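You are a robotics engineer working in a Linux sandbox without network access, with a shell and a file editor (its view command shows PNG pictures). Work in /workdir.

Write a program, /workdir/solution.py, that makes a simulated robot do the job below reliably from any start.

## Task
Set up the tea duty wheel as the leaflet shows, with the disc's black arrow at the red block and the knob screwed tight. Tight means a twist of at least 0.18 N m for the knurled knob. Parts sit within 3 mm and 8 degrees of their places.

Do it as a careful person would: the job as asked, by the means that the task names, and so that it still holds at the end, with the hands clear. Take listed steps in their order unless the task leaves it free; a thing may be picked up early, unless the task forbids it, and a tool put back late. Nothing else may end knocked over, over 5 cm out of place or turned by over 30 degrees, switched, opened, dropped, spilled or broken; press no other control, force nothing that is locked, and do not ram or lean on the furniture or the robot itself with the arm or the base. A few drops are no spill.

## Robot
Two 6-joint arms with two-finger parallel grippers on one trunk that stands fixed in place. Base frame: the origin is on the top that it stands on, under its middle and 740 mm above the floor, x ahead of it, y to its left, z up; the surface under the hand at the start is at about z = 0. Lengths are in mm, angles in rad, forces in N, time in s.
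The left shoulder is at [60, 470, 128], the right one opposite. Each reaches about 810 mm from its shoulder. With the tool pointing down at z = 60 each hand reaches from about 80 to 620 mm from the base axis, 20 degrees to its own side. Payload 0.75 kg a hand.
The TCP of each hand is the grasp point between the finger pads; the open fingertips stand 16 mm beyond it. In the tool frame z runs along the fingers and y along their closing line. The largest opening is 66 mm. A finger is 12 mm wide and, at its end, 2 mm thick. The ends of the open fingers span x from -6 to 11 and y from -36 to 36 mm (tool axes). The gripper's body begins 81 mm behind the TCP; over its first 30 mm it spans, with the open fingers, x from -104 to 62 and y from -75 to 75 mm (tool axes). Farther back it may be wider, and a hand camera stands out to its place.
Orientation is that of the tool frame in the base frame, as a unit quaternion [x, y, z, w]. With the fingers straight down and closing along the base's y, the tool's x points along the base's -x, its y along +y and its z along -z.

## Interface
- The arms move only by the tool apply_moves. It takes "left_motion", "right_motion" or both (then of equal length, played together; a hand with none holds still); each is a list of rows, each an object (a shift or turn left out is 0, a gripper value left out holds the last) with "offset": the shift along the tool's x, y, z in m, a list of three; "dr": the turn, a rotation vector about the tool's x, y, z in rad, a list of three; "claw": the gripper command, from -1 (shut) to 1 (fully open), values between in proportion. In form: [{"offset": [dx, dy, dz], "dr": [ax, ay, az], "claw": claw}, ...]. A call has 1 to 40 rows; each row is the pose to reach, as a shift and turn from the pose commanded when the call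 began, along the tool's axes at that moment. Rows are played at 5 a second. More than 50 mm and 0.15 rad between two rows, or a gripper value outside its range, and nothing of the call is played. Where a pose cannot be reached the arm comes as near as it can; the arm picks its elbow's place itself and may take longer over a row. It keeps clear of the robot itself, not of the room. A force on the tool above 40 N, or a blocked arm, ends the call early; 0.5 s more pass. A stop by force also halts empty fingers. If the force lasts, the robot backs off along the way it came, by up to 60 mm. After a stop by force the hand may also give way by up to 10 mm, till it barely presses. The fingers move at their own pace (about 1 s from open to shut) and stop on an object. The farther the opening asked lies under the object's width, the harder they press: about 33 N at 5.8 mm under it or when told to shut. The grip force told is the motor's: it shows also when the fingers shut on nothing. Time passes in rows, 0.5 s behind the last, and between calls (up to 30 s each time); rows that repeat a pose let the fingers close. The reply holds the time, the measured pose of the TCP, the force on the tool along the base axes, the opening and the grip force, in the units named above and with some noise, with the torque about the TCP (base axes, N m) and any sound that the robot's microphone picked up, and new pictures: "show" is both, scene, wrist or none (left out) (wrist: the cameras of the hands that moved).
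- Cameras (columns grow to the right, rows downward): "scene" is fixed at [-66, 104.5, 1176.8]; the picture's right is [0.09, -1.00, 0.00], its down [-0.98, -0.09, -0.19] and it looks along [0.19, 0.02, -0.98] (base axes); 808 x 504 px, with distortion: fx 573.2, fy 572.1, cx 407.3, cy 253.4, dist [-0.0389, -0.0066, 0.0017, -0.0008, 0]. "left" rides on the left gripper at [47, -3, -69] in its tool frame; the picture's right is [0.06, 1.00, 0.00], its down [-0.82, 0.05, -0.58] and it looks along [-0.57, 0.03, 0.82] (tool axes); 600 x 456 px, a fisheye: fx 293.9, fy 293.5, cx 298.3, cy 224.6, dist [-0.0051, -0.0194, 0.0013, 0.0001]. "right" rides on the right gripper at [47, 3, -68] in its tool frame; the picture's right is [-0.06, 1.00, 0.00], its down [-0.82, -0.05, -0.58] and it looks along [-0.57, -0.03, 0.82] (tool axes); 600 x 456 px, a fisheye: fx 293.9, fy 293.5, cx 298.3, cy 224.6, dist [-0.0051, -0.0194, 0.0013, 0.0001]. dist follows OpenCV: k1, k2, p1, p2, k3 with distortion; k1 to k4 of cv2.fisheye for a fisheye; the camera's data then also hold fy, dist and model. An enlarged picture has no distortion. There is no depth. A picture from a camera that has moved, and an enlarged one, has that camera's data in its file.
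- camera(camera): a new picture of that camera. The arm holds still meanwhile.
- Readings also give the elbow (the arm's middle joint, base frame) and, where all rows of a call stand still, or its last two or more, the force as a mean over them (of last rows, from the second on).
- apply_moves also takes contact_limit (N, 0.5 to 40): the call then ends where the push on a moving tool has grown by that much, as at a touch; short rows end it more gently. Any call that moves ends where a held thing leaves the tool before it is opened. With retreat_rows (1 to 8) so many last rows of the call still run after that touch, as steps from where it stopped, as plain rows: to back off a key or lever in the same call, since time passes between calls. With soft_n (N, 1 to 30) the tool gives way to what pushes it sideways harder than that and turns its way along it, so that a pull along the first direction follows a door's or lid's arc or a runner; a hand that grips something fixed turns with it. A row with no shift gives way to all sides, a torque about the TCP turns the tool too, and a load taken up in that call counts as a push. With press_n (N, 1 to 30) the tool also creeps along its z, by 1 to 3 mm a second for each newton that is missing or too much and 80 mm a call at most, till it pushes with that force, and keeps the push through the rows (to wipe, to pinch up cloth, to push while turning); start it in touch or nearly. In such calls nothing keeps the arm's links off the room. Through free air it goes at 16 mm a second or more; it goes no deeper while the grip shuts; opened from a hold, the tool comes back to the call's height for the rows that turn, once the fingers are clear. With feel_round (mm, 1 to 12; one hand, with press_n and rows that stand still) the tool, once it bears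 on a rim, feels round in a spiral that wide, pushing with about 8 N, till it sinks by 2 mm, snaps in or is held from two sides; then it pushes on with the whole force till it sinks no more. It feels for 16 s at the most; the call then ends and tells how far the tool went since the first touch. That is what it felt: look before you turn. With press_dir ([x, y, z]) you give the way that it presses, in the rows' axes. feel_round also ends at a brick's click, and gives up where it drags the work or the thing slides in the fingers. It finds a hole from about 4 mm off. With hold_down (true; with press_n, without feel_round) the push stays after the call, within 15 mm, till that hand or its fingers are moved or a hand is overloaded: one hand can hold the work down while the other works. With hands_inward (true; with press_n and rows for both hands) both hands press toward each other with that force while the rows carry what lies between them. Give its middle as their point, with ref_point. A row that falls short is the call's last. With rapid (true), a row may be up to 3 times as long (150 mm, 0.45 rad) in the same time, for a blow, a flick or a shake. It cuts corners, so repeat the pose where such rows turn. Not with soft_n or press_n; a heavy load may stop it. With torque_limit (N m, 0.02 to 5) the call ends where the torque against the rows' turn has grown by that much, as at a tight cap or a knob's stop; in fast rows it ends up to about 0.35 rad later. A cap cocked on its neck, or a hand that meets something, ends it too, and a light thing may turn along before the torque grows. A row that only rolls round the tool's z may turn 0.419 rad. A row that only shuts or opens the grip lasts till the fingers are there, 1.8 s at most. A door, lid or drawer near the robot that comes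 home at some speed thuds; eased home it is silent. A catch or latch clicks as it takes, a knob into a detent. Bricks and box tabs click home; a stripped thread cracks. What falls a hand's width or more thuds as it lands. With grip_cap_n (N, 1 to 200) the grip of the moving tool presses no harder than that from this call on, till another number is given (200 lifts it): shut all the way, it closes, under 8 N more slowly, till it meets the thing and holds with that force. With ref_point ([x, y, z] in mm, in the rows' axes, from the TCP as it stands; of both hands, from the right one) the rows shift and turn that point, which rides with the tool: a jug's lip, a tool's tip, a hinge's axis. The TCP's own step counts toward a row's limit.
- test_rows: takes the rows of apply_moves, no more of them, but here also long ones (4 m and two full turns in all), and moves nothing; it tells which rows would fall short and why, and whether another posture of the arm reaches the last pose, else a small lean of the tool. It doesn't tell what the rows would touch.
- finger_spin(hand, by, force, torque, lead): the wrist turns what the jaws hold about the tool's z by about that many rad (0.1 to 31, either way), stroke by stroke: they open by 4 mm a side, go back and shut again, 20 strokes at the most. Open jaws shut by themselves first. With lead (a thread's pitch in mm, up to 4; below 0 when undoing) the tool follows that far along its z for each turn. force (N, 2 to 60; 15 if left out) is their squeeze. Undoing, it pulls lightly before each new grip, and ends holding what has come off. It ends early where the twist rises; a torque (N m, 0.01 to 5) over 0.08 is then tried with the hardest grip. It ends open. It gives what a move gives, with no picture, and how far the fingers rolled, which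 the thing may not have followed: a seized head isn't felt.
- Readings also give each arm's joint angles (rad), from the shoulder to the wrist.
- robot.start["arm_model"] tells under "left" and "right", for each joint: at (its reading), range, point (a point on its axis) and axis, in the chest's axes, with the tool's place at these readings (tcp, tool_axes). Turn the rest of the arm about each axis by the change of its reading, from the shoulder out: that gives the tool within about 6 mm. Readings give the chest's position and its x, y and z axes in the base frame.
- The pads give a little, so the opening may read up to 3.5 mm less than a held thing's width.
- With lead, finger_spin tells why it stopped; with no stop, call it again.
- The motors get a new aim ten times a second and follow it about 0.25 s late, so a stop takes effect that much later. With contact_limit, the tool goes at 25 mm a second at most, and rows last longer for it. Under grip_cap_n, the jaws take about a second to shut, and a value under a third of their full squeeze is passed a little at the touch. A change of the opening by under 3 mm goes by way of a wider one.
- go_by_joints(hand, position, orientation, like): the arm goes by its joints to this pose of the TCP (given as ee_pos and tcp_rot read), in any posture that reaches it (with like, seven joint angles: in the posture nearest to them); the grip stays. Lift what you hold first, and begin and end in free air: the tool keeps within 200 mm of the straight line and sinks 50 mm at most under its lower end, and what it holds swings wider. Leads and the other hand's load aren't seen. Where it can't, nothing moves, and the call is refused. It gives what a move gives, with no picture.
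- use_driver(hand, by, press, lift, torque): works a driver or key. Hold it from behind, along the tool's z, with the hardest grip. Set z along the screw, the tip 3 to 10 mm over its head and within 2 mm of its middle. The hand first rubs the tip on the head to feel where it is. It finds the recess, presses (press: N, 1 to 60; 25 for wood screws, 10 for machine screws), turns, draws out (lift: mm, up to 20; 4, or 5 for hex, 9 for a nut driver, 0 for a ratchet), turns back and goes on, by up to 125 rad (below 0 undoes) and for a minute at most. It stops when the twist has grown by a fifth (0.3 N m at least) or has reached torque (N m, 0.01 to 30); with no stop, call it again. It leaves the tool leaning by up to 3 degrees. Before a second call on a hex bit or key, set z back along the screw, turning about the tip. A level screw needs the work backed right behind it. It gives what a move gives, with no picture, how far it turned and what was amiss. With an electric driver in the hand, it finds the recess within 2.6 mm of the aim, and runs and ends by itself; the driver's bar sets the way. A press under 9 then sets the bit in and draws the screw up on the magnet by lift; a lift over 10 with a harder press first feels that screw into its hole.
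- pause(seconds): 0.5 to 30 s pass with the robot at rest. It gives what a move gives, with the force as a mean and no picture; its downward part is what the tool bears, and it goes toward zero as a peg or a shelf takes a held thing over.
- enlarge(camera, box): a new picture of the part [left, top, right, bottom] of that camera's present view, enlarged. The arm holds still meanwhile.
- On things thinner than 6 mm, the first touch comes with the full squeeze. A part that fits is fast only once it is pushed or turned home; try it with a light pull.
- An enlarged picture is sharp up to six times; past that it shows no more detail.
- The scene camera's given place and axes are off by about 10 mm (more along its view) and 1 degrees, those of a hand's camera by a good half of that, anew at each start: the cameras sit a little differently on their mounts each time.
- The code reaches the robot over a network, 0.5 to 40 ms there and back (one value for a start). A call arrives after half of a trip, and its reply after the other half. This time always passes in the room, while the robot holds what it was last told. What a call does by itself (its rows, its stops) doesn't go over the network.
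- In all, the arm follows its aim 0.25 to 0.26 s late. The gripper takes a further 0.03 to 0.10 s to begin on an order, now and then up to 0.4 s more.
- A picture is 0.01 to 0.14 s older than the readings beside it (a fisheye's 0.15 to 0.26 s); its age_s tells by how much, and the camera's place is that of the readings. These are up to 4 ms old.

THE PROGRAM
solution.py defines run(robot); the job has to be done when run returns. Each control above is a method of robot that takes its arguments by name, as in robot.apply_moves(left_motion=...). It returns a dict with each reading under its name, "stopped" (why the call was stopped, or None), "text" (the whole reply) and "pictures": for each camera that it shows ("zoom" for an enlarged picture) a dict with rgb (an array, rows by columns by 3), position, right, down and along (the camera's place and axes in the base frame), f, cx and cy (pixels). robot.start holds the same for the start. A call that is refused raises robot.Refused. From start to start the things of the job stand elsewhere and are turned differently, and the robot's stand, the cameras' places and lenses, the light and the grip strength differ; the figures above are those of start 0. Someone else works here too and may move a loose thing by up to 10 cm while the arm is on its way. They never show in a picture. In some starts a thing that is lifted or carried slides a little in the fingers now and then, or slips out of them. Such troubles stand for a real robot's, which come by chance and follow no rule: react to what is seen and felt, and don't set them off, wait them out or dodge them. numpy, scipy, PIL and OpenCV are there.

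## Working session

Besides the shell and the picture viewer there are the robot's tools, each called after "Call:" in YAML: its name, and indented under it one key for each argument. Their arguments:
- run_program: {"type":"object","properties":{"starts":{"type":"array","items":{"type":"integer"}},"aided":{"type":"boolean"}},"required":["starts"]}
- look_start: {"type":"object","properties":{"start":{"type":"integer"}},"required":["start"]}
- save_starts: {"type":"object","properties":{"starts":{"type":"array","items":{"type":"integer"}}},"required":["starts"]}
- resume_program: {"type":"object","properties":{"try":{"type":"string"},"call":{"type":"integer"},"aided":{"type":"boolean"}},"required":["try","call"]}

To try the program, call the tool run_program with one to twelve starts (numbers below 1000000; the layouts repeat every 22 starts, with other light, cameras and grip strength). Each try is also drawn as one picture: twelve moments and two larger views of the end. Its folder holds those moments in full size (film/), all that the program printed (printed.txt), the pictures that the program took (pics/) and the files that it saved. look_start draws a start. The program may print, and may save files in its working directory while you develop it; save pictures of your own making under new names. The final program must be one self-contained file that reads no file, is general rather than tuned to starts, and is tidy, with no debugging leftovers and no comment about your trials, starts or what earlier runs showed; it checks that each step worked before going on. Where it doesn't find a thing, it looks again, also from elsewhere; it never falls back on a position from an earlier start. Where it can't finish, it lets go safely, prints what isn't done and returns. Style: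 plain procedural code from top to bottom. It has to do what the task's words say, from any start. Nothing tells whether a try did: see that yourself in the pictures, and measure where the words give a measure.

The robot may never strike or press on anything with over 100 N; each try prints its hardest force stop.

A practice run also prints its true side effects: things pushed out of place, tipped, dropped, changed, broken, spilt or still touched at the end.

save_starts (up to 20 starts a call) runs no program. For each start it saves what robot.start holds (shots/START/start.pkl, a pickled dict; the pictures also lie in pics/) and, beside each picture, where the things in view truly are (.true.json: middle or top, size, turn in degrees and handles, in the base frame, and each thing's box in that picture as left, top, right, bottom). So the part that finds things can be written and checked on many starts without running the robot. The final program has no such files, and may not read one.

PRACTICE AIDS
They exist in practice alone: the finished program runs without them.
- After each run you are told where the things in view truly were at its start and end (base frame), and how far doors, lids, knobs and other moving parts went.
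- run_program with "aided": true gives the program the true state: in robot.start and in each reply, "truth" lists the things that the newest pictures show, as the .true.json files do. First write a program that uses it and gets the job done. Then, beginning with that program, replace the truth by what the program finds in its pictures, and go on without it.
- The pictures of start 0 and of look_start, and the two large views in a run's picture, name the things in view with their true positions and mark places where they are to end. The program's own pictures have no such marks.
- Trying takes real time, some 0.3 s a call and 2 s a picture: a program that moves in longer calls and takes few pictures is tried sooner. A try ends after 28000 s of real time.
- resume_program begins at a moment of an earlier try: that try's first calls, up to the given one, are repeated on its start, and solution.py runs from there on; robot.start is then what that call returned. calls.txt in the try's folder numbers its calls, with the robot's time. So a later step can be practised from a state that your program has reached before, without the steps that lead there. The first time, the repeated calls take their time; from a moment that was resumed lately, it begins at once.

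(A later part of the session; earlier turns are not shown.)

View /tmp/m1.png

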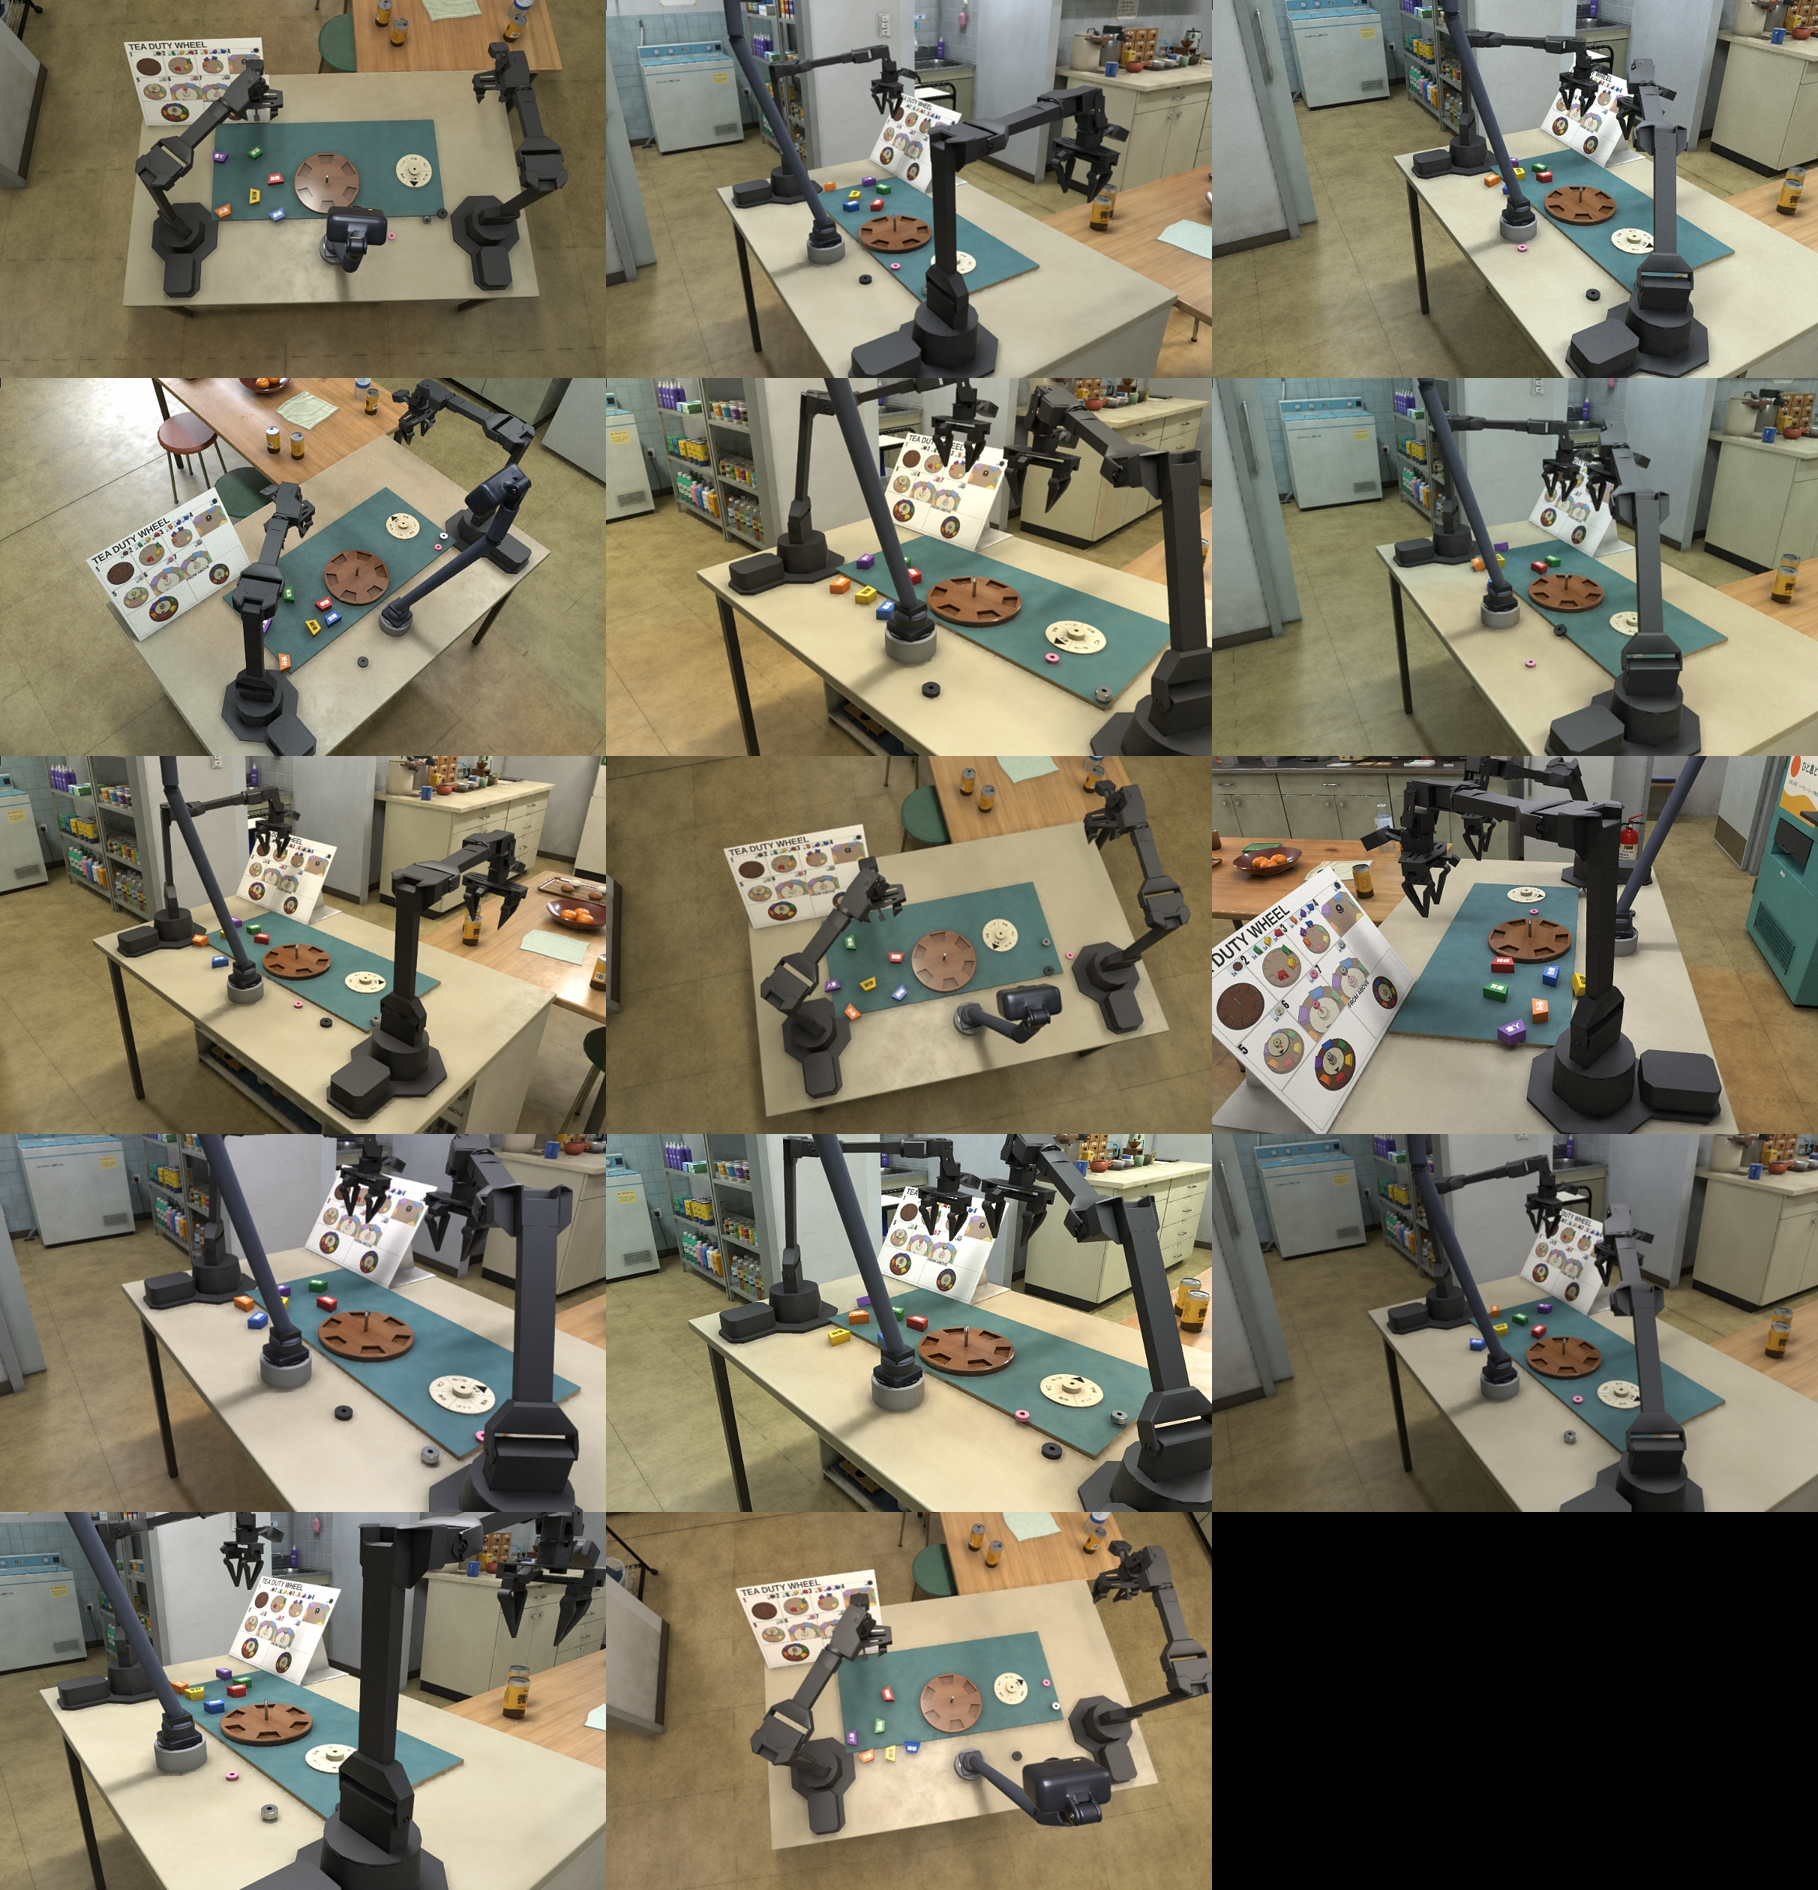

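Call:
look_start:
  start: 2

```text
time: 0.0
left_ee_pos: [295.3, 194.6, 258.0]
left_tcp_rot: [0.001, 1.0, 0.006, -0.004]
left_ft_force: [-0.3, 0.1, -0.7]
left_wrist_torque: [-0.06, 0.01, -0.02]
left_gripper_width: 66.0
left_gripper_force: 0.0
left_joint angles: [0.864, 0.024, 0.0, 1.442, 0.0, 1.689, 0.86]
left_elbow: [102.8, 418.9, 426.9]
right_ee_pos: [349.4, -50.3, 220.4]
right_tcp_rot: [-0.002, 1.0, -0.008, -0.005]
right_ft_force: [0.3, -0.1, 0.5]
right_wrist_torque: [-0.01, -0.01, -0.02]
right_gripper_width: 66.0
right_gripper_force: 0.2
right_joint angles: [0.967, 0.637, 0.0, 0.641, 0.002, 1.883, 0.963]
right_elbow: [188.0, -284.1, 333.9]
chest position: [0.1, -0.0, 128.1]
chest axes: [[1.0, 0.0, 0.0], [0.0, 1.0, 0.0], [0.0, 0.0, 1.0]]
pictures: runs/002_start2/pics/000_scene.png, runs/002_start2/pics/000_right.png, runs/002_start2/pics/000_left.png
```

```bash
cd /workdir; cat > solution.py <<'E'
import numpy as np
from PIL import Image
def run(robot):
    T={t['name']:t for t in robot.start['truth']} if isinstance(robot.start['truth'],list) else None
    print(robot.start['truth'])
    r=robot.apply_moves(left_motion=[{"offset":[0.03*i/4,-0.04*i,0]} for i in range(1,4)])
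    print(r['text'])
    for n in T:
        b=T[n]['box']
        try:
            r=robot.enlarge(camera='scene',box=[max(0,b[0]-3),max(0,b[1]-3),b[2]+3,b[3]+3])
            p=r['pictures']['zoom']
            print(n,{k:v for k,v in p.items() if k!='rgb'},p['rgb'].shape,r['time'])
            Image.fromarray(p['rgb']).save(n.replace(' ','_')+'.png')
        except Exception as e: print(n,e)
    b=T['tea duty wheel leaflet']['box']
    w=b[2]-b[0];h=b[3]-b[1]
    for i in range(2):
        for j in range(2):
            r=robot.enlarge(camera='scene',box=[int(b[0]+i*w/2),int(max(0,b[1]+j*h/2)),int(b[0]+(i+1)*w/2),int(b[1]+(j+1)*h/2)])
            Image.fromarray(r['pictures']['zoom']['rgb']).save(f'leaf{i}{j}.png')
E
cat shots/0/pics/000_left.true.json | head -c 600; ls runs/*
```

```text
{"time_s": 0.0, "things": [{"name": "wheel base", "centre": [215.0, 20.0, 43.0], "size": [210.0, 210.0, 65.0], "yaw": -90.0, "tilt": 0, "foot_top_z": [10.0, 75.0], "box": [26, -44, 192, 137]}, {"name": "red name block", "centre": [264.0, 181.0, 23.0], "size": [52.0, 30.0, 25.0], "yaw": -3.0, "tilt": 0, "foot_top_z": [10.0, 35.0], "box": [178, 44, 215, 88]}, {"name": "yellow name block", "centre": [150.0, 270.0, 23.0], "size": [52.0, 30.0, 25.0], "yaw": -102.0, "tilt": 0, "foot_top_z": [10.0, 35.0], "box": [249, -35, 296, -1]}, {"name": "green name block", "centre": [254.0, 244.0, 23.0], "size"pics
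```

View /workdir/runs/002_start2/pics/000_scene.png

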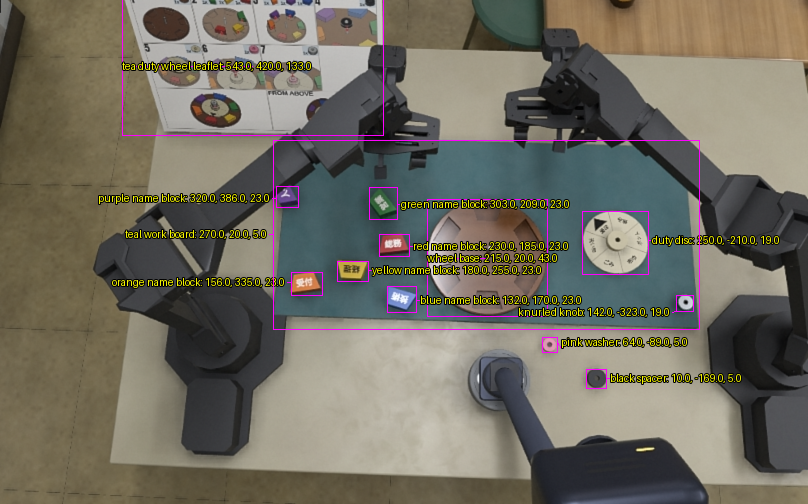

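Call:
run_program:
  starts: [9]
  aided: true

```text
start 9: the program crashed; ended at 1 s after 1 calls; force stops 0; side effects: none; picture: runs/003_start9/film.png
truly, at the start (base frame, mm): wheel base middle [190.0, -18.0, 43.0], turned -90.0 degrees; red name block middle [176.0, 132.0, 23.0], turned 79.0 degrees; yellow name block middle [137.0, 209.0, 23.0], turned 169.0 degrees; green name block middle [275.0, 194.0, 23.0], turned -32.0 degrees; blue name block middle [125.0, 147.0, 23.0], turned -95.0 degrees; purple name block middle [240.0, 317.0, 23.0], turned -61.0 degrees; orange name block middle [106.0, 345.0, 23.0], turned 148.0 degrees; black spacer middle [-33.0, 166.0, 5.0], turned -12.0 degrees; duty disc middle [243.0, -292.0, 19.0], turned 90.0 degrees; pink washer middle [100.0, -313.0, 15.0], turned -66.0 degrees; knurled knob middle [116.0, -358.0, 19.0], turned 159.0 degrees; teal work board middle [245.0, -18.0, 5.0], turned -90.0 degrees; tea duty wheel leaflet middle [543.0, 420.0, 133.0], turned -90.0 degrees
truly, at the end (base frame, mm): wheel base middle [190.0, -18.0, 43.0], turned -90.0 degrees; red name block middle [176.0, 132.0, 23.0], turned 79.0 degrees; yellow name block middle [137.0, 209.0, 23.0], turned 169.0 degrees; green name block middle [275.0, 194.0, 23.0], turned -32.0 degrees; blue name block middle [125.0, 147.0, 23.0], turned -95.0 degrees; purple name block middle [240.0, 317.0, 23.0], turned -61.0 degrees; orange name block middle [106.0, 345.0, 23.0], turned 148.0 degrees; black spacer middle [-33.0, 166.0, 5.0], turned -12.0 degrees; duty disc middle [243.0, -292.0, 19.0], turned 90.0 degrees; pink washer middle [100.0, -313.0, 15.0], turned -66.0 degrees; knurled knob middle [116.0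, -358.0, 19.0], turned 159.0 degrees; teal work board middle [245.0, -18.0, 5.0], turned -90.0 degrees
5.0, 194.0, 23.0], 'size': [52.0, 30.0, 25.0], 'yaw': -32.0, 'tilt': 0, 'foot_top_z': [10.0, 35.0]}, {'name': 'blue name block', 'centre': [125.0, 147.0, 23.0], 'size': [52.0, 30.0, 25.0], 'yaw': -95.0, 'tilt': 0, 'foot_top_z': [10.0, 35.0]}, {'name': 'purple name block', 'centre': [240.0, 317.0, 23.0], 'size': [52.0, 30.0, 25.0], 'yaw': -61.0, 'tilt': 0, 'foot_top_z': [10.0, 35.0]}, {'name': 'orange name block', 'centre': [106.0, 345.0, 23.0], 'size': [52.0, 30.0, 25.0], 'yaw': 148.0, 'tilt': 0, 'foot_top_z': [10.0, 35.0]}, {'name': 'black spacer', 'centre': [-33.0, 166.0, 5.0], 'size': [32.0, 32.0, 10.0], 'yaw': -12.0, 'tilt': 0, 'foot_top_z': [0.0, 10.0]}, {'name': 'duty disc', 'centre': [243.0, -292.0, 19.0], 'size': [116.0, 116.0, 18.0], 'yaw': 90.0, 'tilt': 0, 'foot_top_z': [10.0, 28.0]}, {'name': 'pink washer', 'centre': [100.0, -313.0, 15.0], 'size': [24.0, 23.0, 9.0], 'yaw': -66.0, 'tilt': 0, 'foot_top_z': [10.0, 19.0]}, {'name': 'knurled knob', 'centre': [116.0, -358.0, 19.0], 'size': [26.0, 25.0, 17.0], 'yaw': 159.0, 'tilt': 0, 'foot_top_z': [10.0, 27.0]}, {'name': 'teal work board', 'centre': [245.0, -18.0, 5.0], 'size': [740.0, 340.0, 10.0], 'yaw': -90.0, 'tilt': 0, 'foot_top_z': [0.0, 10.0]}, {'name': 'tea duty wheel leaflet', 'centre': [543.0, 420.0, 133.0], 'size': [420.0, 193.0, 265.0], 'yaw': -90.0, 'tilt': 0, 'foot_top_z': [0.0, 265.0]}]
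time: 1.1
left_ee_pos: [296.8, 26.3, 224.0]
left_tcp_rot: [0.005, 1.0, 0.01, -0.006]
left_ft_force: [-5.3, 9.2, -5.3]
left_wrist_torque: [-0.09, 0.05, -0.03]
left_gripper_width: 65.9
left_gripper_force: 0.0
left_joint angles: [1.08, 0.604, 0.0, 0.689, 0.002, 1.871, 1.068]
left_elbow: [162.9, 276.9, 341.0]
right_ee_pos: [395.1, -469.3, 214.3]
right_tcp_rot: [0.0, 1.0, -0.002, -0.008]
right_ft_force: [-2.6, 1.5, -2.1]
right_wrist_torque: [-0.06, -0.14, -0.02]
right_gripper_width: 65.9
right_gripper_force: 0.0
right_joint angles: [0.003, -0.07, 0.0, 1.698, -0.003, 1.529, 0.003]
right_elbow: [98.9, -470.0, 431.0]
left joints allow a turn about the tool's z of: [4.014, -1.92]
chest position: [-0.0, -0.0, 127.9]
chest axes: [[1.0, 0.0, 0.0], [0.0, 1.0, 0.0], [0.0, 0.0, 1.0]]
Traceback (most recent call last):
  File "solution.py", line 9, in run
    b=T[n]['box']
      ~~~~^^^^^^^
KeyError: 'box'
```

```bash
cd /workdir; python3 - <<'E'
import json
d=json.load(open('shots/9/pics/000_scene.true.json'))
B={t['name']:t['box'] for t in d['things']}
open('solution.py','w').write('''
import numpy as np
from PIL import Image
B=%r
def run(robot):
    r=robot.apply_moves(left_motion=[{"offset":[0.03*i/4,-0.04*i,0]} for i in range(1,4)])
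    b=B['tea duty wheel leaflet']
    r=robot.enlarge(camera='scene',box=b)
    w=b[2]-b[0];h=b[3]-b[1]
    for i in range(2):
        for j in range(2):
            r=robot.enlarge(camera='scene',box=[int(b[0]+i*w/2),int(max(0,b[1]+j*h/2)),int(b[0]+(i+1)*w/2),int(b[1]+(j+1)*h/2)])
            p=r['pictures']['zoom']
            print({k:v for k,v in p.items() if k!='rgb'},p['rgb'].shape,r['time'])
    for n in ['duty disc','knurled knob','red name block']:
        b=B[n]
        r=robot.enlarge(camera='scene',box=[b[0]-10,b[1]-10,b[2]+10,b[3]+10])
        p=r['pictures']['zoom']
        print({k:v for k,v in p.items() if k!='rgb'},p['rgb'].shape,r['time'])
'''%B)
E
```

```text
(no output)
```

Call:
run_program:
  starts: [9]
  aided: true

```text
start 9: the program crashed; ended at 1 s after 3 calls; force stops 0; side effects: none; picture: runs/004_start9/film.png
truly, at the start (base frame, mm): wheel base middle [190.0, -18.0, 43.0], turned -90.0 degrees; red name block middle [176.0, 132.0, 23.0], turned 79.0 degrees; yellow name block middle [137.0, 209.0, 23.0], turned 169.0 degrees; green name block middle [275.0, 194.0, 23.0], turned -32.0 degrees; blue name block middle [125.0, 147.0, 23.0], turned -95.0 degrees; purple name block middle [240.0, 317.0, 23.0], turned -61.0 degrees; orange name block middle [106.0, 345.0, 23.0], turned 148.0 degrees; black spacer middle [-33.0, 166.0, 5.0], turned -12.0 degrees; duty disc middle [243.0, -292.0, 19.0], turned 90.0 degrees; pink washer middle [100.0, -313.0, 15.0], turned -66.0 degrees; knurled knob middle [116.0, -358.0, 19.0], turned 159.0 degrees; teal work board middle [245.0, -18.0, 5.0], turned -90.0 degrees; tea duty wheel leaflet middle [543.0, 420.0, 133.0], turned -90.0 degrees
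truly, at the end (base frame, mm): wheel base middle [190.0, -18.0, 43.0], turned -90.0 degrees; red name block middle [176.0, 132.0, 23.0], turned 79.0 degrees; yellow name block middle [137.0, 209.0, 23.0], turned 169.0 degrees; green name block middle [275.0, 194.0, 23.0], turned -32.0 degrees; blue name block middle [125.0, 147.0, 23.0], turned -95.0 degrees; purple name block middle [240.0, 317.0, 23.0], turned -61.0 degrees; orange name block middle [106.0, 345.0, 23.0], turned 148.0 degrees; black spacer middle [-33.0, 166.0, 5.0], turned -12.0 degrees; duty disc middle [243.0, -292.0, 19.0], turned 90.0 degrees; pink washer middle [100.0, -313.0, 15.0], turned -66.0 degrees; knurled knob middle [116.0, -358.0, 19.0], turned 159.0 degrees; teal work board middle [245.0, -18.0, 5.0], turned -90.0 degrees
Traceback (most recent call last):
  File "solution.py", line 14, in run
    print({k:v for k,v in p.items() if k!='rgb'},p['rgb'].shape,r['time'])
                                                                ~^^^^^^^^
KeyError: 'time'
```

```bash
cd /workdir; sed -i "s/,r\['time'\])/,r.keys(),r['text'])/" solution.py; ls runs/004_start9 runs/004_start9/*/; cat runs/004_start9/calls.txt; cat runs/004_start9/pics/*zoom*.json
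```

```text
runs/004_start9:
calls.txt
film
film.png
pics
printed.txt
solution.py

runs/004_start9/film/:
00_0s.png
01_0s.png
02_0s.png
03_0s.png
04_0s.png
05_0s.png
06_1s.png
07_1s.png
08_1s.png
09_1s.png
10_1s.png
11_1s.png

runs/004_start9/pics/:
000_left.json
000_left.png
000_right.json
000_right.png
000_scene.json
000_scene.png
002_zoom.json
002_zoom.png
003_zoom.json
003_zoom.png
1 1.1 s apply_moves
2 1.1 s enlarge
3 1.2 s enlarge
{"position": [-371.5, 669.5, 1326.8], "right": [-0.6529, -0.7575, 0.0], "down": [-0.6212, 0.5354, -0.5723], "along": [0.4335, -0.3736, -0.8201], "f": 1580.4, "cx": 849.7, "cy": 266.0, "age_s": 0.081}{"position": [-371.5, 669.5, 1326.8], "right": [-0.6529, -0.7575, 0.0], "down": [-0.6212, 0.5354, -0.5723], "along": [0.4335, -0.3736, -0.8201], "f": 3168.4, "cx": 1567.8, "cy": 533.4, "age_s": 0.101}
```

Call:
run_program:
  starts: [9]

```text
start 9: the program ran to its end; ended at 1 s after 9 calls; force stops 0; side effects: none; picture: runs/005_start9/film.png
truly, at the start (base frame, mm): wheel base middle [190.0, -18.0, 43.0], turned -90.0 degrees; red name block middle [176.0, 132.0, 23.0], turned 79.0 degrees; yellow name block middle [137.0, 209.0, 23.0], turned 169.0 degrees; green name block middle [275.0, 194.0, 23.0], turned -32.0 degrees; blue name block middle [125.0, 147.0, 23.0], turned -95.0 degrees; purple name block middle [240.0, 317.0, 23.0], turned -61.0 degrees; orange name block middle [106.0, 345.0, 23.0], turned 148.0 degrees; black spacer middle [-33.0, 166.0, 5.0], turned -12.0 degrees; duty disc middle [243.0, -292.0, 19.0], turned 90.0 degrees; pink washer middle [100.0, -313.0, 15.0], turned -66.0 degrees; knurled knob middle [116.0, -358.0, 19.0], turned 159.0 degrees; teal work board middle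 [245.0, -18.0, 5.0], turned -90.0 degrees; tea duty wheel leaflet middle [543.0, 420.0, 133.0], turned -90.0 degrees
truly, at the end (base frame, mm): wheel base middle [190.0, -18.0, 43.0], turned -90.0 degrees; red name block middle [176.0, 132.0, 23.0], turned 79.0 degrees; yellow name block middle [137.0, 209.0, 23.0], turned 169.0 degrees; green name block middle [275.0, 194.0, 23.0], turned -32.0 degrees; blue name block middle [125.0, 147.0, 23.0], turned -95.0 degrees; purple name block middle [240.0, 317.0, 23.0], turned -61.0 degrees; orange name block middle [106.0, 345.0, 23.0], turned 148.0 degrees; black spacer middle [-33.0, 166.0, 5.0], turned -12.0 degrees; duty disc middle [243.0, -292.0, 19.0], turned 90.0 degrees; pink washer middle [100.0, -313.0, 15.0], turned -66.0 degrees; knurled knob middle [116.0, -358.0, 19.0], turned 159.0 degrees; teal work board middle [245.0, -18.0, 5.0], turned -90.0 degrees
'age_s': 0.054} (507, 808, 3) dict_keys(['stopped', 'text', '4.85 times; it has an f, cx and cy of its own', 'pictures']) 4.85 times; it has an f, cx and cy of its own
{'position': array([-371.5,  669.5, 1326.8]), 'right': array([-0.6529, -0.7575,  0.    ]), 'down': array([-0.6212,  0.5354, -0.5723]), 'along': array([ 0.4335, -0.3736, -0.8201]), 'f': 3148.4, 'cx': 1559.5, 'cy': 27.4, 'age_s': 0.074} (507, 808, 3) dict_keys(['stopped', 'text', '4.82 times; it has an f, cx and cy of its own', 'pictures']) 4.82 times; it has an f, cx and cy of its own
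{'position': array([-371.5,  669.5, 1326.8]), 'right': array([-0.6529, -0.7575,  0.    ]), 'down': array([-0.6212,  0.5354, -0.5723]), 'along': array([ 0.4335, -0.3736, -0.8201]), 'f': 3188.6, 'cx': 1029.9, 'cy': 533.2, 'age_s': 0.084} (507, 808, 3) dict_keys(['stopped', 'text', '4.88 times; it has an f, cx and cy of its own', 'pictures']) 4.88 times; it has an f, cx and cy of its own
{'position': array([-371.5,  669.5, 1326.8]), 'right': array([-0.6529, -0.7575,  0.    ]), 'down': array([-0.6212,  0.5354, -0.5723]), 'along': array([ 0.4335, -0.3736, -0.8201]), 'f': 3163.4, 'cx': 1024.3, 'cy': 26.8, 'age_s': 0.048} (507, 808, 3) dict_keys(['stopped', 'text', '4.85 times; it has an f, cx and cy of its own', 'pictures']) 4.85 times; it has an f, cx and cy of its own
{'position': array([-371.5,  669.5, 1326.8]), 'right': array([-0.6529, -0.7575,  0.    ]), 'down': array([-0.6212,  0.5354, -0.5723]), 'along': array([ 0.4335, -0.3736, -0.8201]), 'f': 5862.9, 'cx': -764.6, 'cy': 753.9, 'age_s': 0.068} (507, 808, 3) dict_keys(['stopped', 'text', '8.98 times; it has an f, cx and cy of its own', 'pictures']) 8.98 times; it has an f, cx and cy of its own
{'position': array([-371.5,  669.5, 1326.8]), 'right': array([-0.6529, -0.7575,  0.    ]), 'down': array([-0.6212,  0.5354, -0.5723]), 'along': array([ 0.4335, -0.3736, -0.8201]), 'f': 10122.8, 'cx': -2456.8, 'cy': 900.9, 'age_s': 0.098} (507, 808, 3) dict_keys(['stopped', 'text', '15.50 times; it has an f, cx and cy of its own', 'pictures']) 15.50 times; it has an f, cx and cy of its own
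{'position': array([-371.5,  669.5, 1326.8]), 'right': array([-0.6529, -0.7575,  0.    ]), 'down': array([-0.6212,  0.5354, -0.5723]), 'along': array([ 0.4335, -0.3736, -0.8201]), 'f': 7855.6, 'cx': 118.2, 'cy': -332.5, 'age_s': 0.061} (507, 808, 3) dict_keys(['stopped', 'text', '12.03 times; it has an f, cx and cy of its own', 'pictures']) 12.03 times; it has an f, cx and cy of its own
```

```bash
cd /workdir; ls runs/005_start9/pics; python3 -c "
from PIL import Image
import glob
f=sorted(glob.glob('runs/005_start9/pics/*zoom.png'))
W=Image.new('RGB',(808*2,507*2))
for k,(i,j) in enumerate([(0,0),(0,1),(1,0),(1,1)]):
    W.paste(Image.open(f[1+k]),(i*808,j*507))
W.save('/tmp/a.png')
W=Image.new('RGB',(808*2,507*2))
for k,n in enumerate([0,5,6,7]):
    W.paste(Image.open(f[n]),((k%2)*808,(k//2)*507))
W.save('/tmp/b.png')
"
```

```text
000_left.json
000_left.png
000_right.json
000_right.png
000_scene.json
000_scene.png
002_zoom.json
002_zoom.png
003_zoom.json
003_zoom.png
004_zoom.json
004_zoom.png
005_zoom.json
005_zoom.png
006_zoom.json
006_zoom.png
007_zoom.json
007_zoom.png
008_zoom.json
008_zoom.png
009_zoom.json
009_zoom.png
```

View /tmp/a.png

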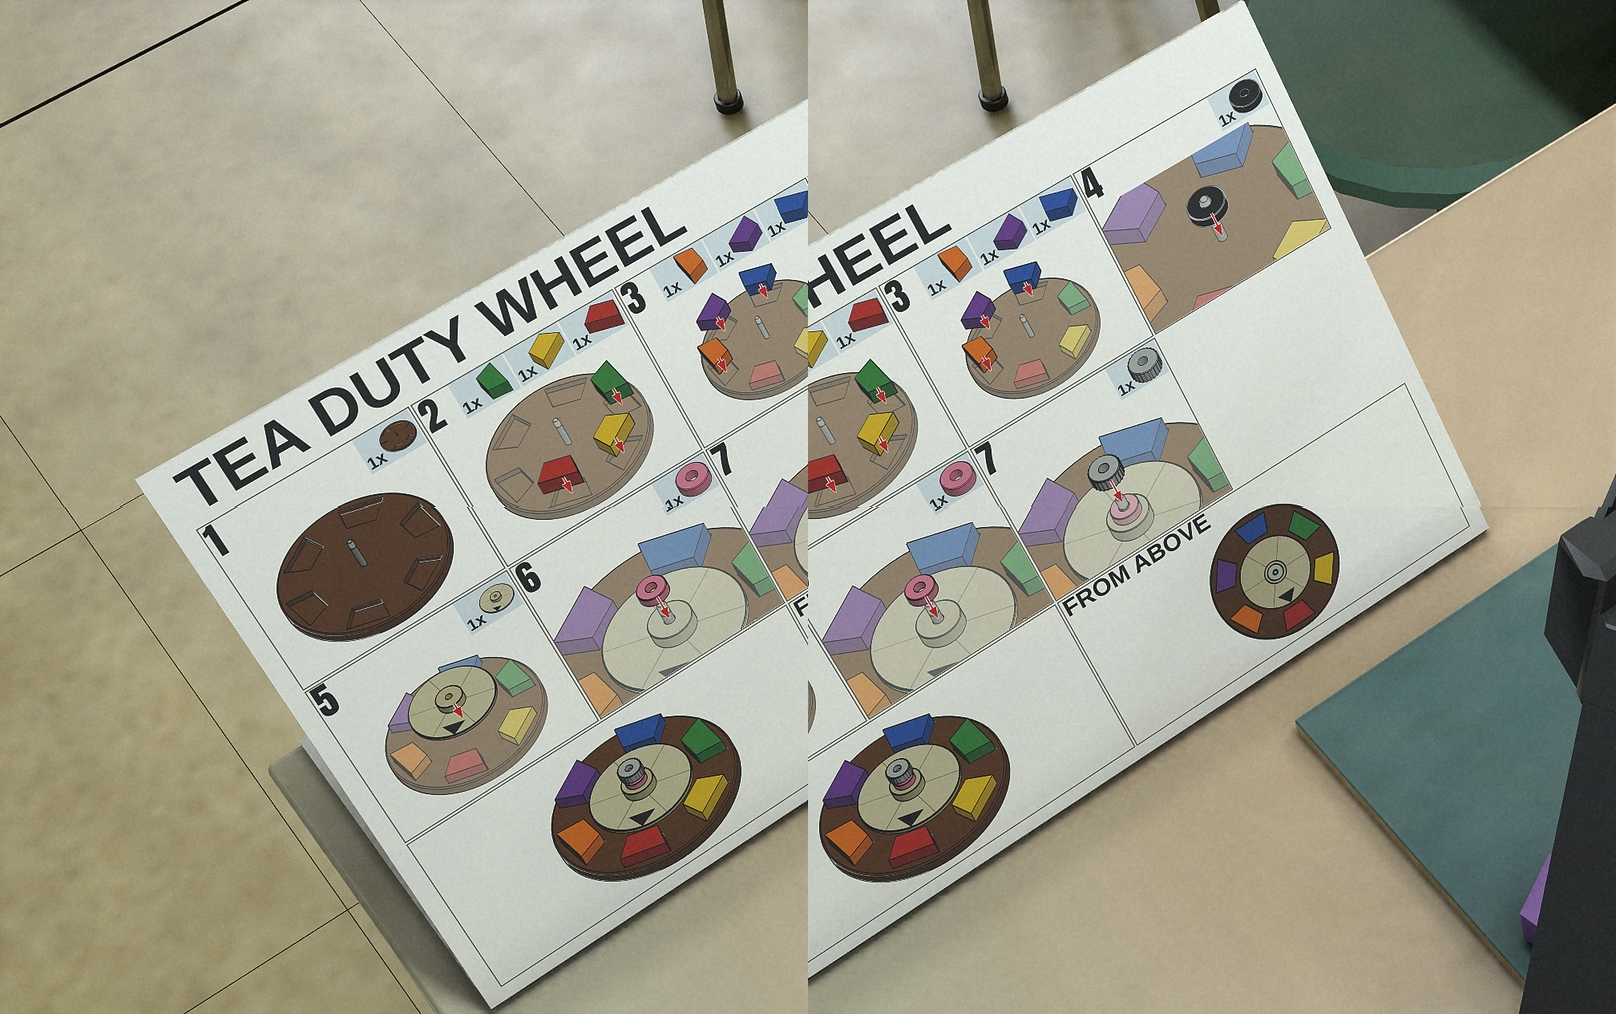

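View /tmp/b.png

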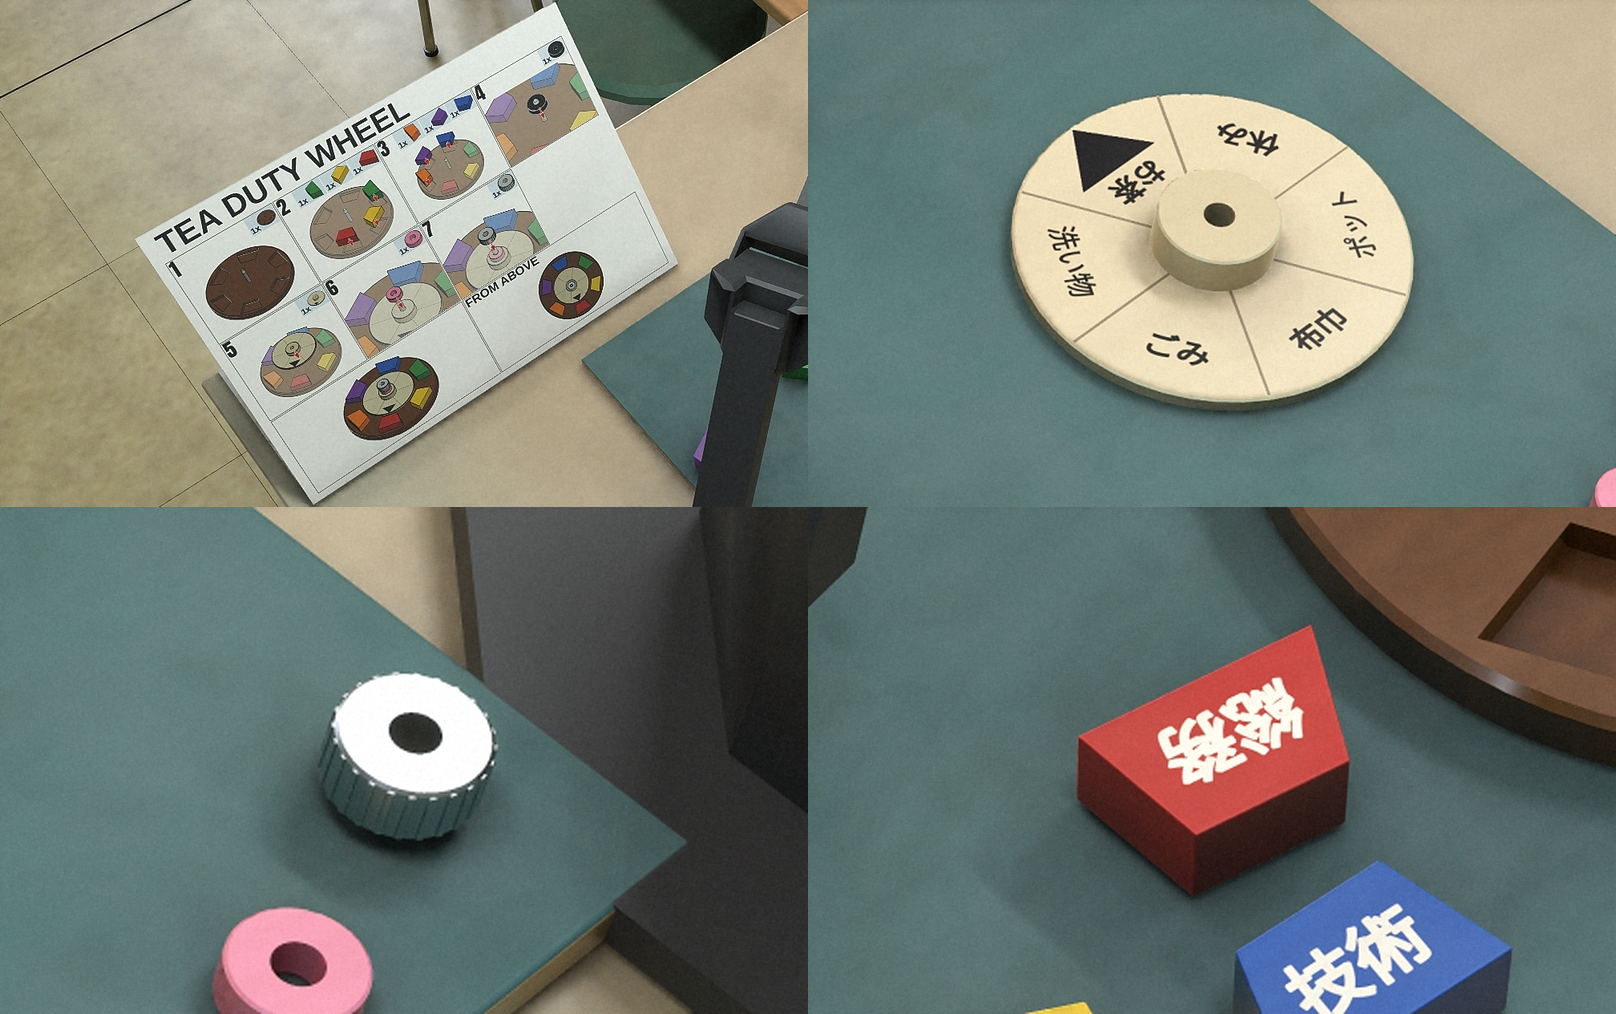

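```bash
mkdir -p /workdir/dev; cd /workdir; cat > dev/exlib.py <<'E'
import numpy as np, pickle, cv2
from scipy.spatial.transform import Rotation as Rot
LOG=[]
def down(yaw_deg, pitch=0, roll=0):
    return (Rot.from_euler('z',yaw_deg,degrees=True)*Rot.from_quat([0,1,0,0])*Rot.from_euler('yx',[pitch,roll],degrees=True)).as_matrix()
class Arm:
    def __init__(s,robot,h):
        s.robot=robot;s.h=h;s.upd(robot.start);s.cp=s.p.copy();s.cR=s.R.copy()
    def upd(s,r):
        s.r=r;s.p=np.array(r[s.h+'_ee_pos']);s.R=Rot.from_quat(r[s.h+'_tcp_rot']).as_matrix();s.q=np.array(r[s.h+'_joint angles']);s.f=np.array(r[s.h+'_ft_force'])
    def rows(s,p,R,step=40,ang=.13,claw=None,hold=0):
        d=s.cR.T@(np.array(p)-s.cp);w=Rot.from_matrix(s.cR.T@R).as_rotvec()
        n=int(max(1,np.ceil(np.linalg.norm(d)/step),np.ceil(np.linalg.norm(w)/ang)))
        rows=[{'offset':list(d*i/n/1000),'dr':list(w*i/n)} for i in list(range(1,n+1))+[n]*hold]
        if claw is not None:
            for r in rows:r['claw']=claw
        return rows
    def cmd(s,p,R,step=40,claw=None,hold=0,tag='',**k):
        r=s.robot.apply_moves(**{s.h+'_motion':s.rows(p,R,step,claw=claw,hold=hold)},**k)
        s.cp=np.array(p,float);s.cR=R.copy();s.upd(r)
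        LOG.append(dict(kind='move',tag=tag,h=s.h,cp=s.cp.copy(),cR=s.cR.copy(),r={k:v for k,v in r.items() if k!='pictures'}))
        if r['stopped']:print('STOP',r['text'])
        return r
    def pic(s,tag='',box=None,cam=None):
        cam=cam or s.h
        r=s.robot.camera(camera=cam) if box is None else s.robot.enlarge(camera=cam,box=box)
        pic=list(r['pictures'].values())[0]
        LOG.append(dict(kind='pic',tag=tag,h=s.h,pic=pic,p=s.p.copy(),R=s.R.copy(),q=s.q.copy(),width=s.r[s.h+'_gripper_width'],text=r['text']))
        return pic
    def err(s):
        return np.round(s.p-s.cp,1),np.round(np.degrees(Rot.from_matrix(s.R@s.cR.T).as_rotvec()),1)
def save():
    pickle.dump(LOG,open('log.pkl','wb'))
E
cat dev/exlib.py > solution.py; cat >> solution.py <<'E'
def run(robot):
    L=Arm(robot,'left');R=Arm(robot,'right')
    R.cmd([330,-400,260],down(0));print(R.r['text'])
    L.cmd([230,20,200],down(0));print(L.err(),L.f)
    L.pic('a');print(LOG[-1]['text'])
    for p,y,pi in [([260,20,140],0,0),([215,-20,140],-90,0),([215,-20,100],-90,0),([215,20,100],-45,0),([290,20,70],-90,0),([170,20,140],-170,0),([215,80,140],60,0),([215,20,160],0,20),([215,20,160],0,-20),([250,20,110],0,0)]:
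        L.cmd(p,down(y,pi),hold=2);print(p,y,pi,L.err(),L.f)
        L.pic('b')
    L.pic('z',box=[150,0,450,228])
    for c in [0,-1,1]:
        L.cmd(L.cp,L.cR,claw=c,hold=3);L.pic('claw');print(L.r['left_gripper_width'])
    for ax in range(3):
        for d in [1]*8+[-1]*16+[1]*8:
            p=L.cp.copy();p[ax]+=d
            L.cmd(p,L.cR,tag='step');print(ax,L.cp,L.p,L.err()[1],L.f,L.q)
            if abs(p[ax]-[250,20,110][ax]) in (0,4,8):L.pic('step')
    save()
E
```

```text
(no output)
```

Call:
run_program:
  starts: [2]

```text
start 2: the program ran to its end; ended at 102 s after 150 calls; force stops 0; side effects: none; picture: runs/006_start2/film.png
truly, at the start (base frame, mm): wheel base middle [215.0, 20.0, 43.0], turned -90.0 degrees; red name block middle [230.0, 185.0, 23.0], turned -82.0 degrees; yellow name block middle [180.0, 255.0, 23.0], turned 89.0 degrees; green name block middle [303.0, 209.0, 23.0], turned 38.0 degrees; blue name block middle [132.0, 170.0, 23.0], turned 75.0 degrees; purple name block middle [320.0, 386.0, 23.0], turned 29.0 degrees; orange name block middle [156.0, 335.0, 23.0], turned -80.0 degrees; black spacer middle [10.0, -169.0, 5.0], turned -142.0 degrees; duty disc middle [250.0, -210.0, 19.0], turned 131.0 degrees; pink washer middle [64.0, -89.0, 5.0], turned 170.0 degrees; knurled knob middle [142.0, -323.0, 19.0], turned 93.0 degrees; teal work board middle [270.0, 20.0, 5.0], turned -90.0 degrees; tea duty wheel leaflet middle [543.0, 420.0, 133.0], turned -90.0 degrees
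truly, at the end (base frame, mm): wheel base middle [215.0, 20.0, 43.0], turned -90.0 degrees; red name block middle [230.0, 185.0, 23.0], turned -82.0 degrees; yellow name block middle [180.0, 255.0, 23.0], turned 89.0 degrees; green name block middle [303.0, 209.0, 23.0], turned 38.0 degrees; blue name block middle [132.0, 170.0, 23.0], turned 75.0 degrees; purple name block middle [320.0, 386.0, 23.0], turned 29.0 degrees; orange name block middle [156.0, 335.0, 23.0], turned -80.0 degrees; black spacer middle [10.0, -169.0, 5.0], turned -142.0 degrees; duty disc middle [250.0, -210.0, 19.0], turned 131.0 degrees; pink washer middle [64.0, -89.0, 5.0], turned 170.0 degrees; knurled knob middle [142.0, -323.0, 19.0], turned 93.0 degrees; teal work board middle [270.0, 20.0, 5.0], turned -90.0 degrees
 14.8 -11.3 112. ] [ 1.9 -5.   0.5] [ 1.258  0.354  0.     1.536  0.007  1.524 -3.06 ]
2 [250.  20. 112.] [178.7  97.3 102.1] [ 14.8 -11.  112. ] [ 1.9 -4.6  1.4] [ 1.258  0.354  0.     1.536  0.007  1.522 -3.06 ]
2 [250.  20. 111.] [178.2  97.7 100. ] [ 14.8 -11.  111.9] [ 2.1 -4.8  0.8] [ 1.26   0.354  0.     1.543  0.007  1.515 -3.06 ]
2 [250.  20. 110.] [177.9  98.5  99.3] [ 14.9 -11.1 111.9] [ 1.5 -5.3  0.3] [ 1.26   0.354  0.     1.546  0.007  1.513 -3.06 ]
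2 [250.  20. 109.] [177.9  98.   98.5] [ 14.7 -11.  111.9] [ 1.  -4.6  2.5] [ 1.26   0.354  0.     1.548  0.007  1.508 -3.06 ]
2 [250.  20. 108.] [177.8  98.9  97.1] [ 14.8 -11.  111.9] [ 1.9 -4.5  2. ] [ 1.26   0.354  0.     1.553  0.007  1.506 -3.06 ]
2 [250.  20. 107.] [177.7  99.   96.8] [ 14.7 -11.  111.9] [ 2.3 -4.4  1.4] [ 1.26   0.354  0.     1.555  0.007  1.503 -3.06 ]
2 [250.  20. 106.] [177.7  98.9  96.5] [ 14.7 -11.  111.9] [ 1.4 -4.1  2.2] [ 1.26   0.354  0.     1.557  0.007  1.501 -3.06 ]
2 [250.  20. 105.] [177.8  98.9  95.8] [ 14.5 -11.  111.9] [ 1.9 -4.2  2. ] [ 1.26   0.354  0.     1.559  0.007  1.497 -3.06 ]
2 [250.  20. 104.] [177.6  99.2  94.9] [ 14.7 -11.  111.9] [ 1.9 -4.   1.3] [ 1.26   0.354  0.     1.56   0.007  1.496 -3.06 ]
2 [250.  20. 103.] [177.7  98.9  94.5] [ 14.4 -10.9 111.9] [ 1.6 -3.8  1. ] [ 1.26   0.354  0.     1.562  0.007  1.492 -3.06 ]
2 [250.  20. 102.] [177.5  99.4  93.3] [ 14.4 -10.9 111.9] [ 0.9 -3.4  1.7] [ 1.26   0.354  0.     1.567  0.007  1.487 -3.06 ]
2 [250.  20. 103.] [177.3  99.8  92.9] [ 14.5 -11.  111.9] [ 1.7 -4.2  0.8] [ 1.26   0.354  0.     1.569  0.007  1.487 -3.06 ]
2 [250.  20. 104.] [177.3  99.9  92.9] [ 14.5 -11.  111.9] [-0.1 -1.2 -0.9] [ 1.26   0.354  0.     1.569  0.007  1.487 -3.06 ]
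2 [250.  20. 105.] [177.2 100.4  93. ] [ 14.8 -11.1 111.9] [-0.6  2.  -2. ] [ 1.26   0.353  0.     1.569  0.007  1.491 -3.06 ]
2 [250.  20. 106.] [177.  100.7  93.2] [ 14.8 -11.1 111.9] [-0.3  1.2 -2.4] [ 1.26   0.353  0.     1.569  0.007  1.492 -3.06 ]
2 [250.  20. 107.] [176.8 100.8  93.8] [ 14.9 -11.1 111.8] [-0.5  3.1 -2. ] [ 1.26   0.353  0.     1.567  0.007  1.496 -3.06 ]
2 [250.  20. 108.] [176.9 100.9  94.3] [ 15.1 -11.3 111.8] [-0.7  2.8 -2.9] [ 1.26   0.353  0.     1.566  0.007  1.499 -3.06 ]
2 [250.  20. 109.] [176.9 100.3  95.7] [ 14.9 -11.1 111.8] [-1.5  2.8 -1.5] [ 1.26   0.353  0.     1.56   0.007  1.503 -3.06 ]
2 [250.  20. 110.] [176.9 100.1  96.6] [ 14.9 -11.1 111.8] [-0.9  2.9 -2.2] [ 1.26   0.353  0.     1.559  0.007  1.506 -3.06 ]
```

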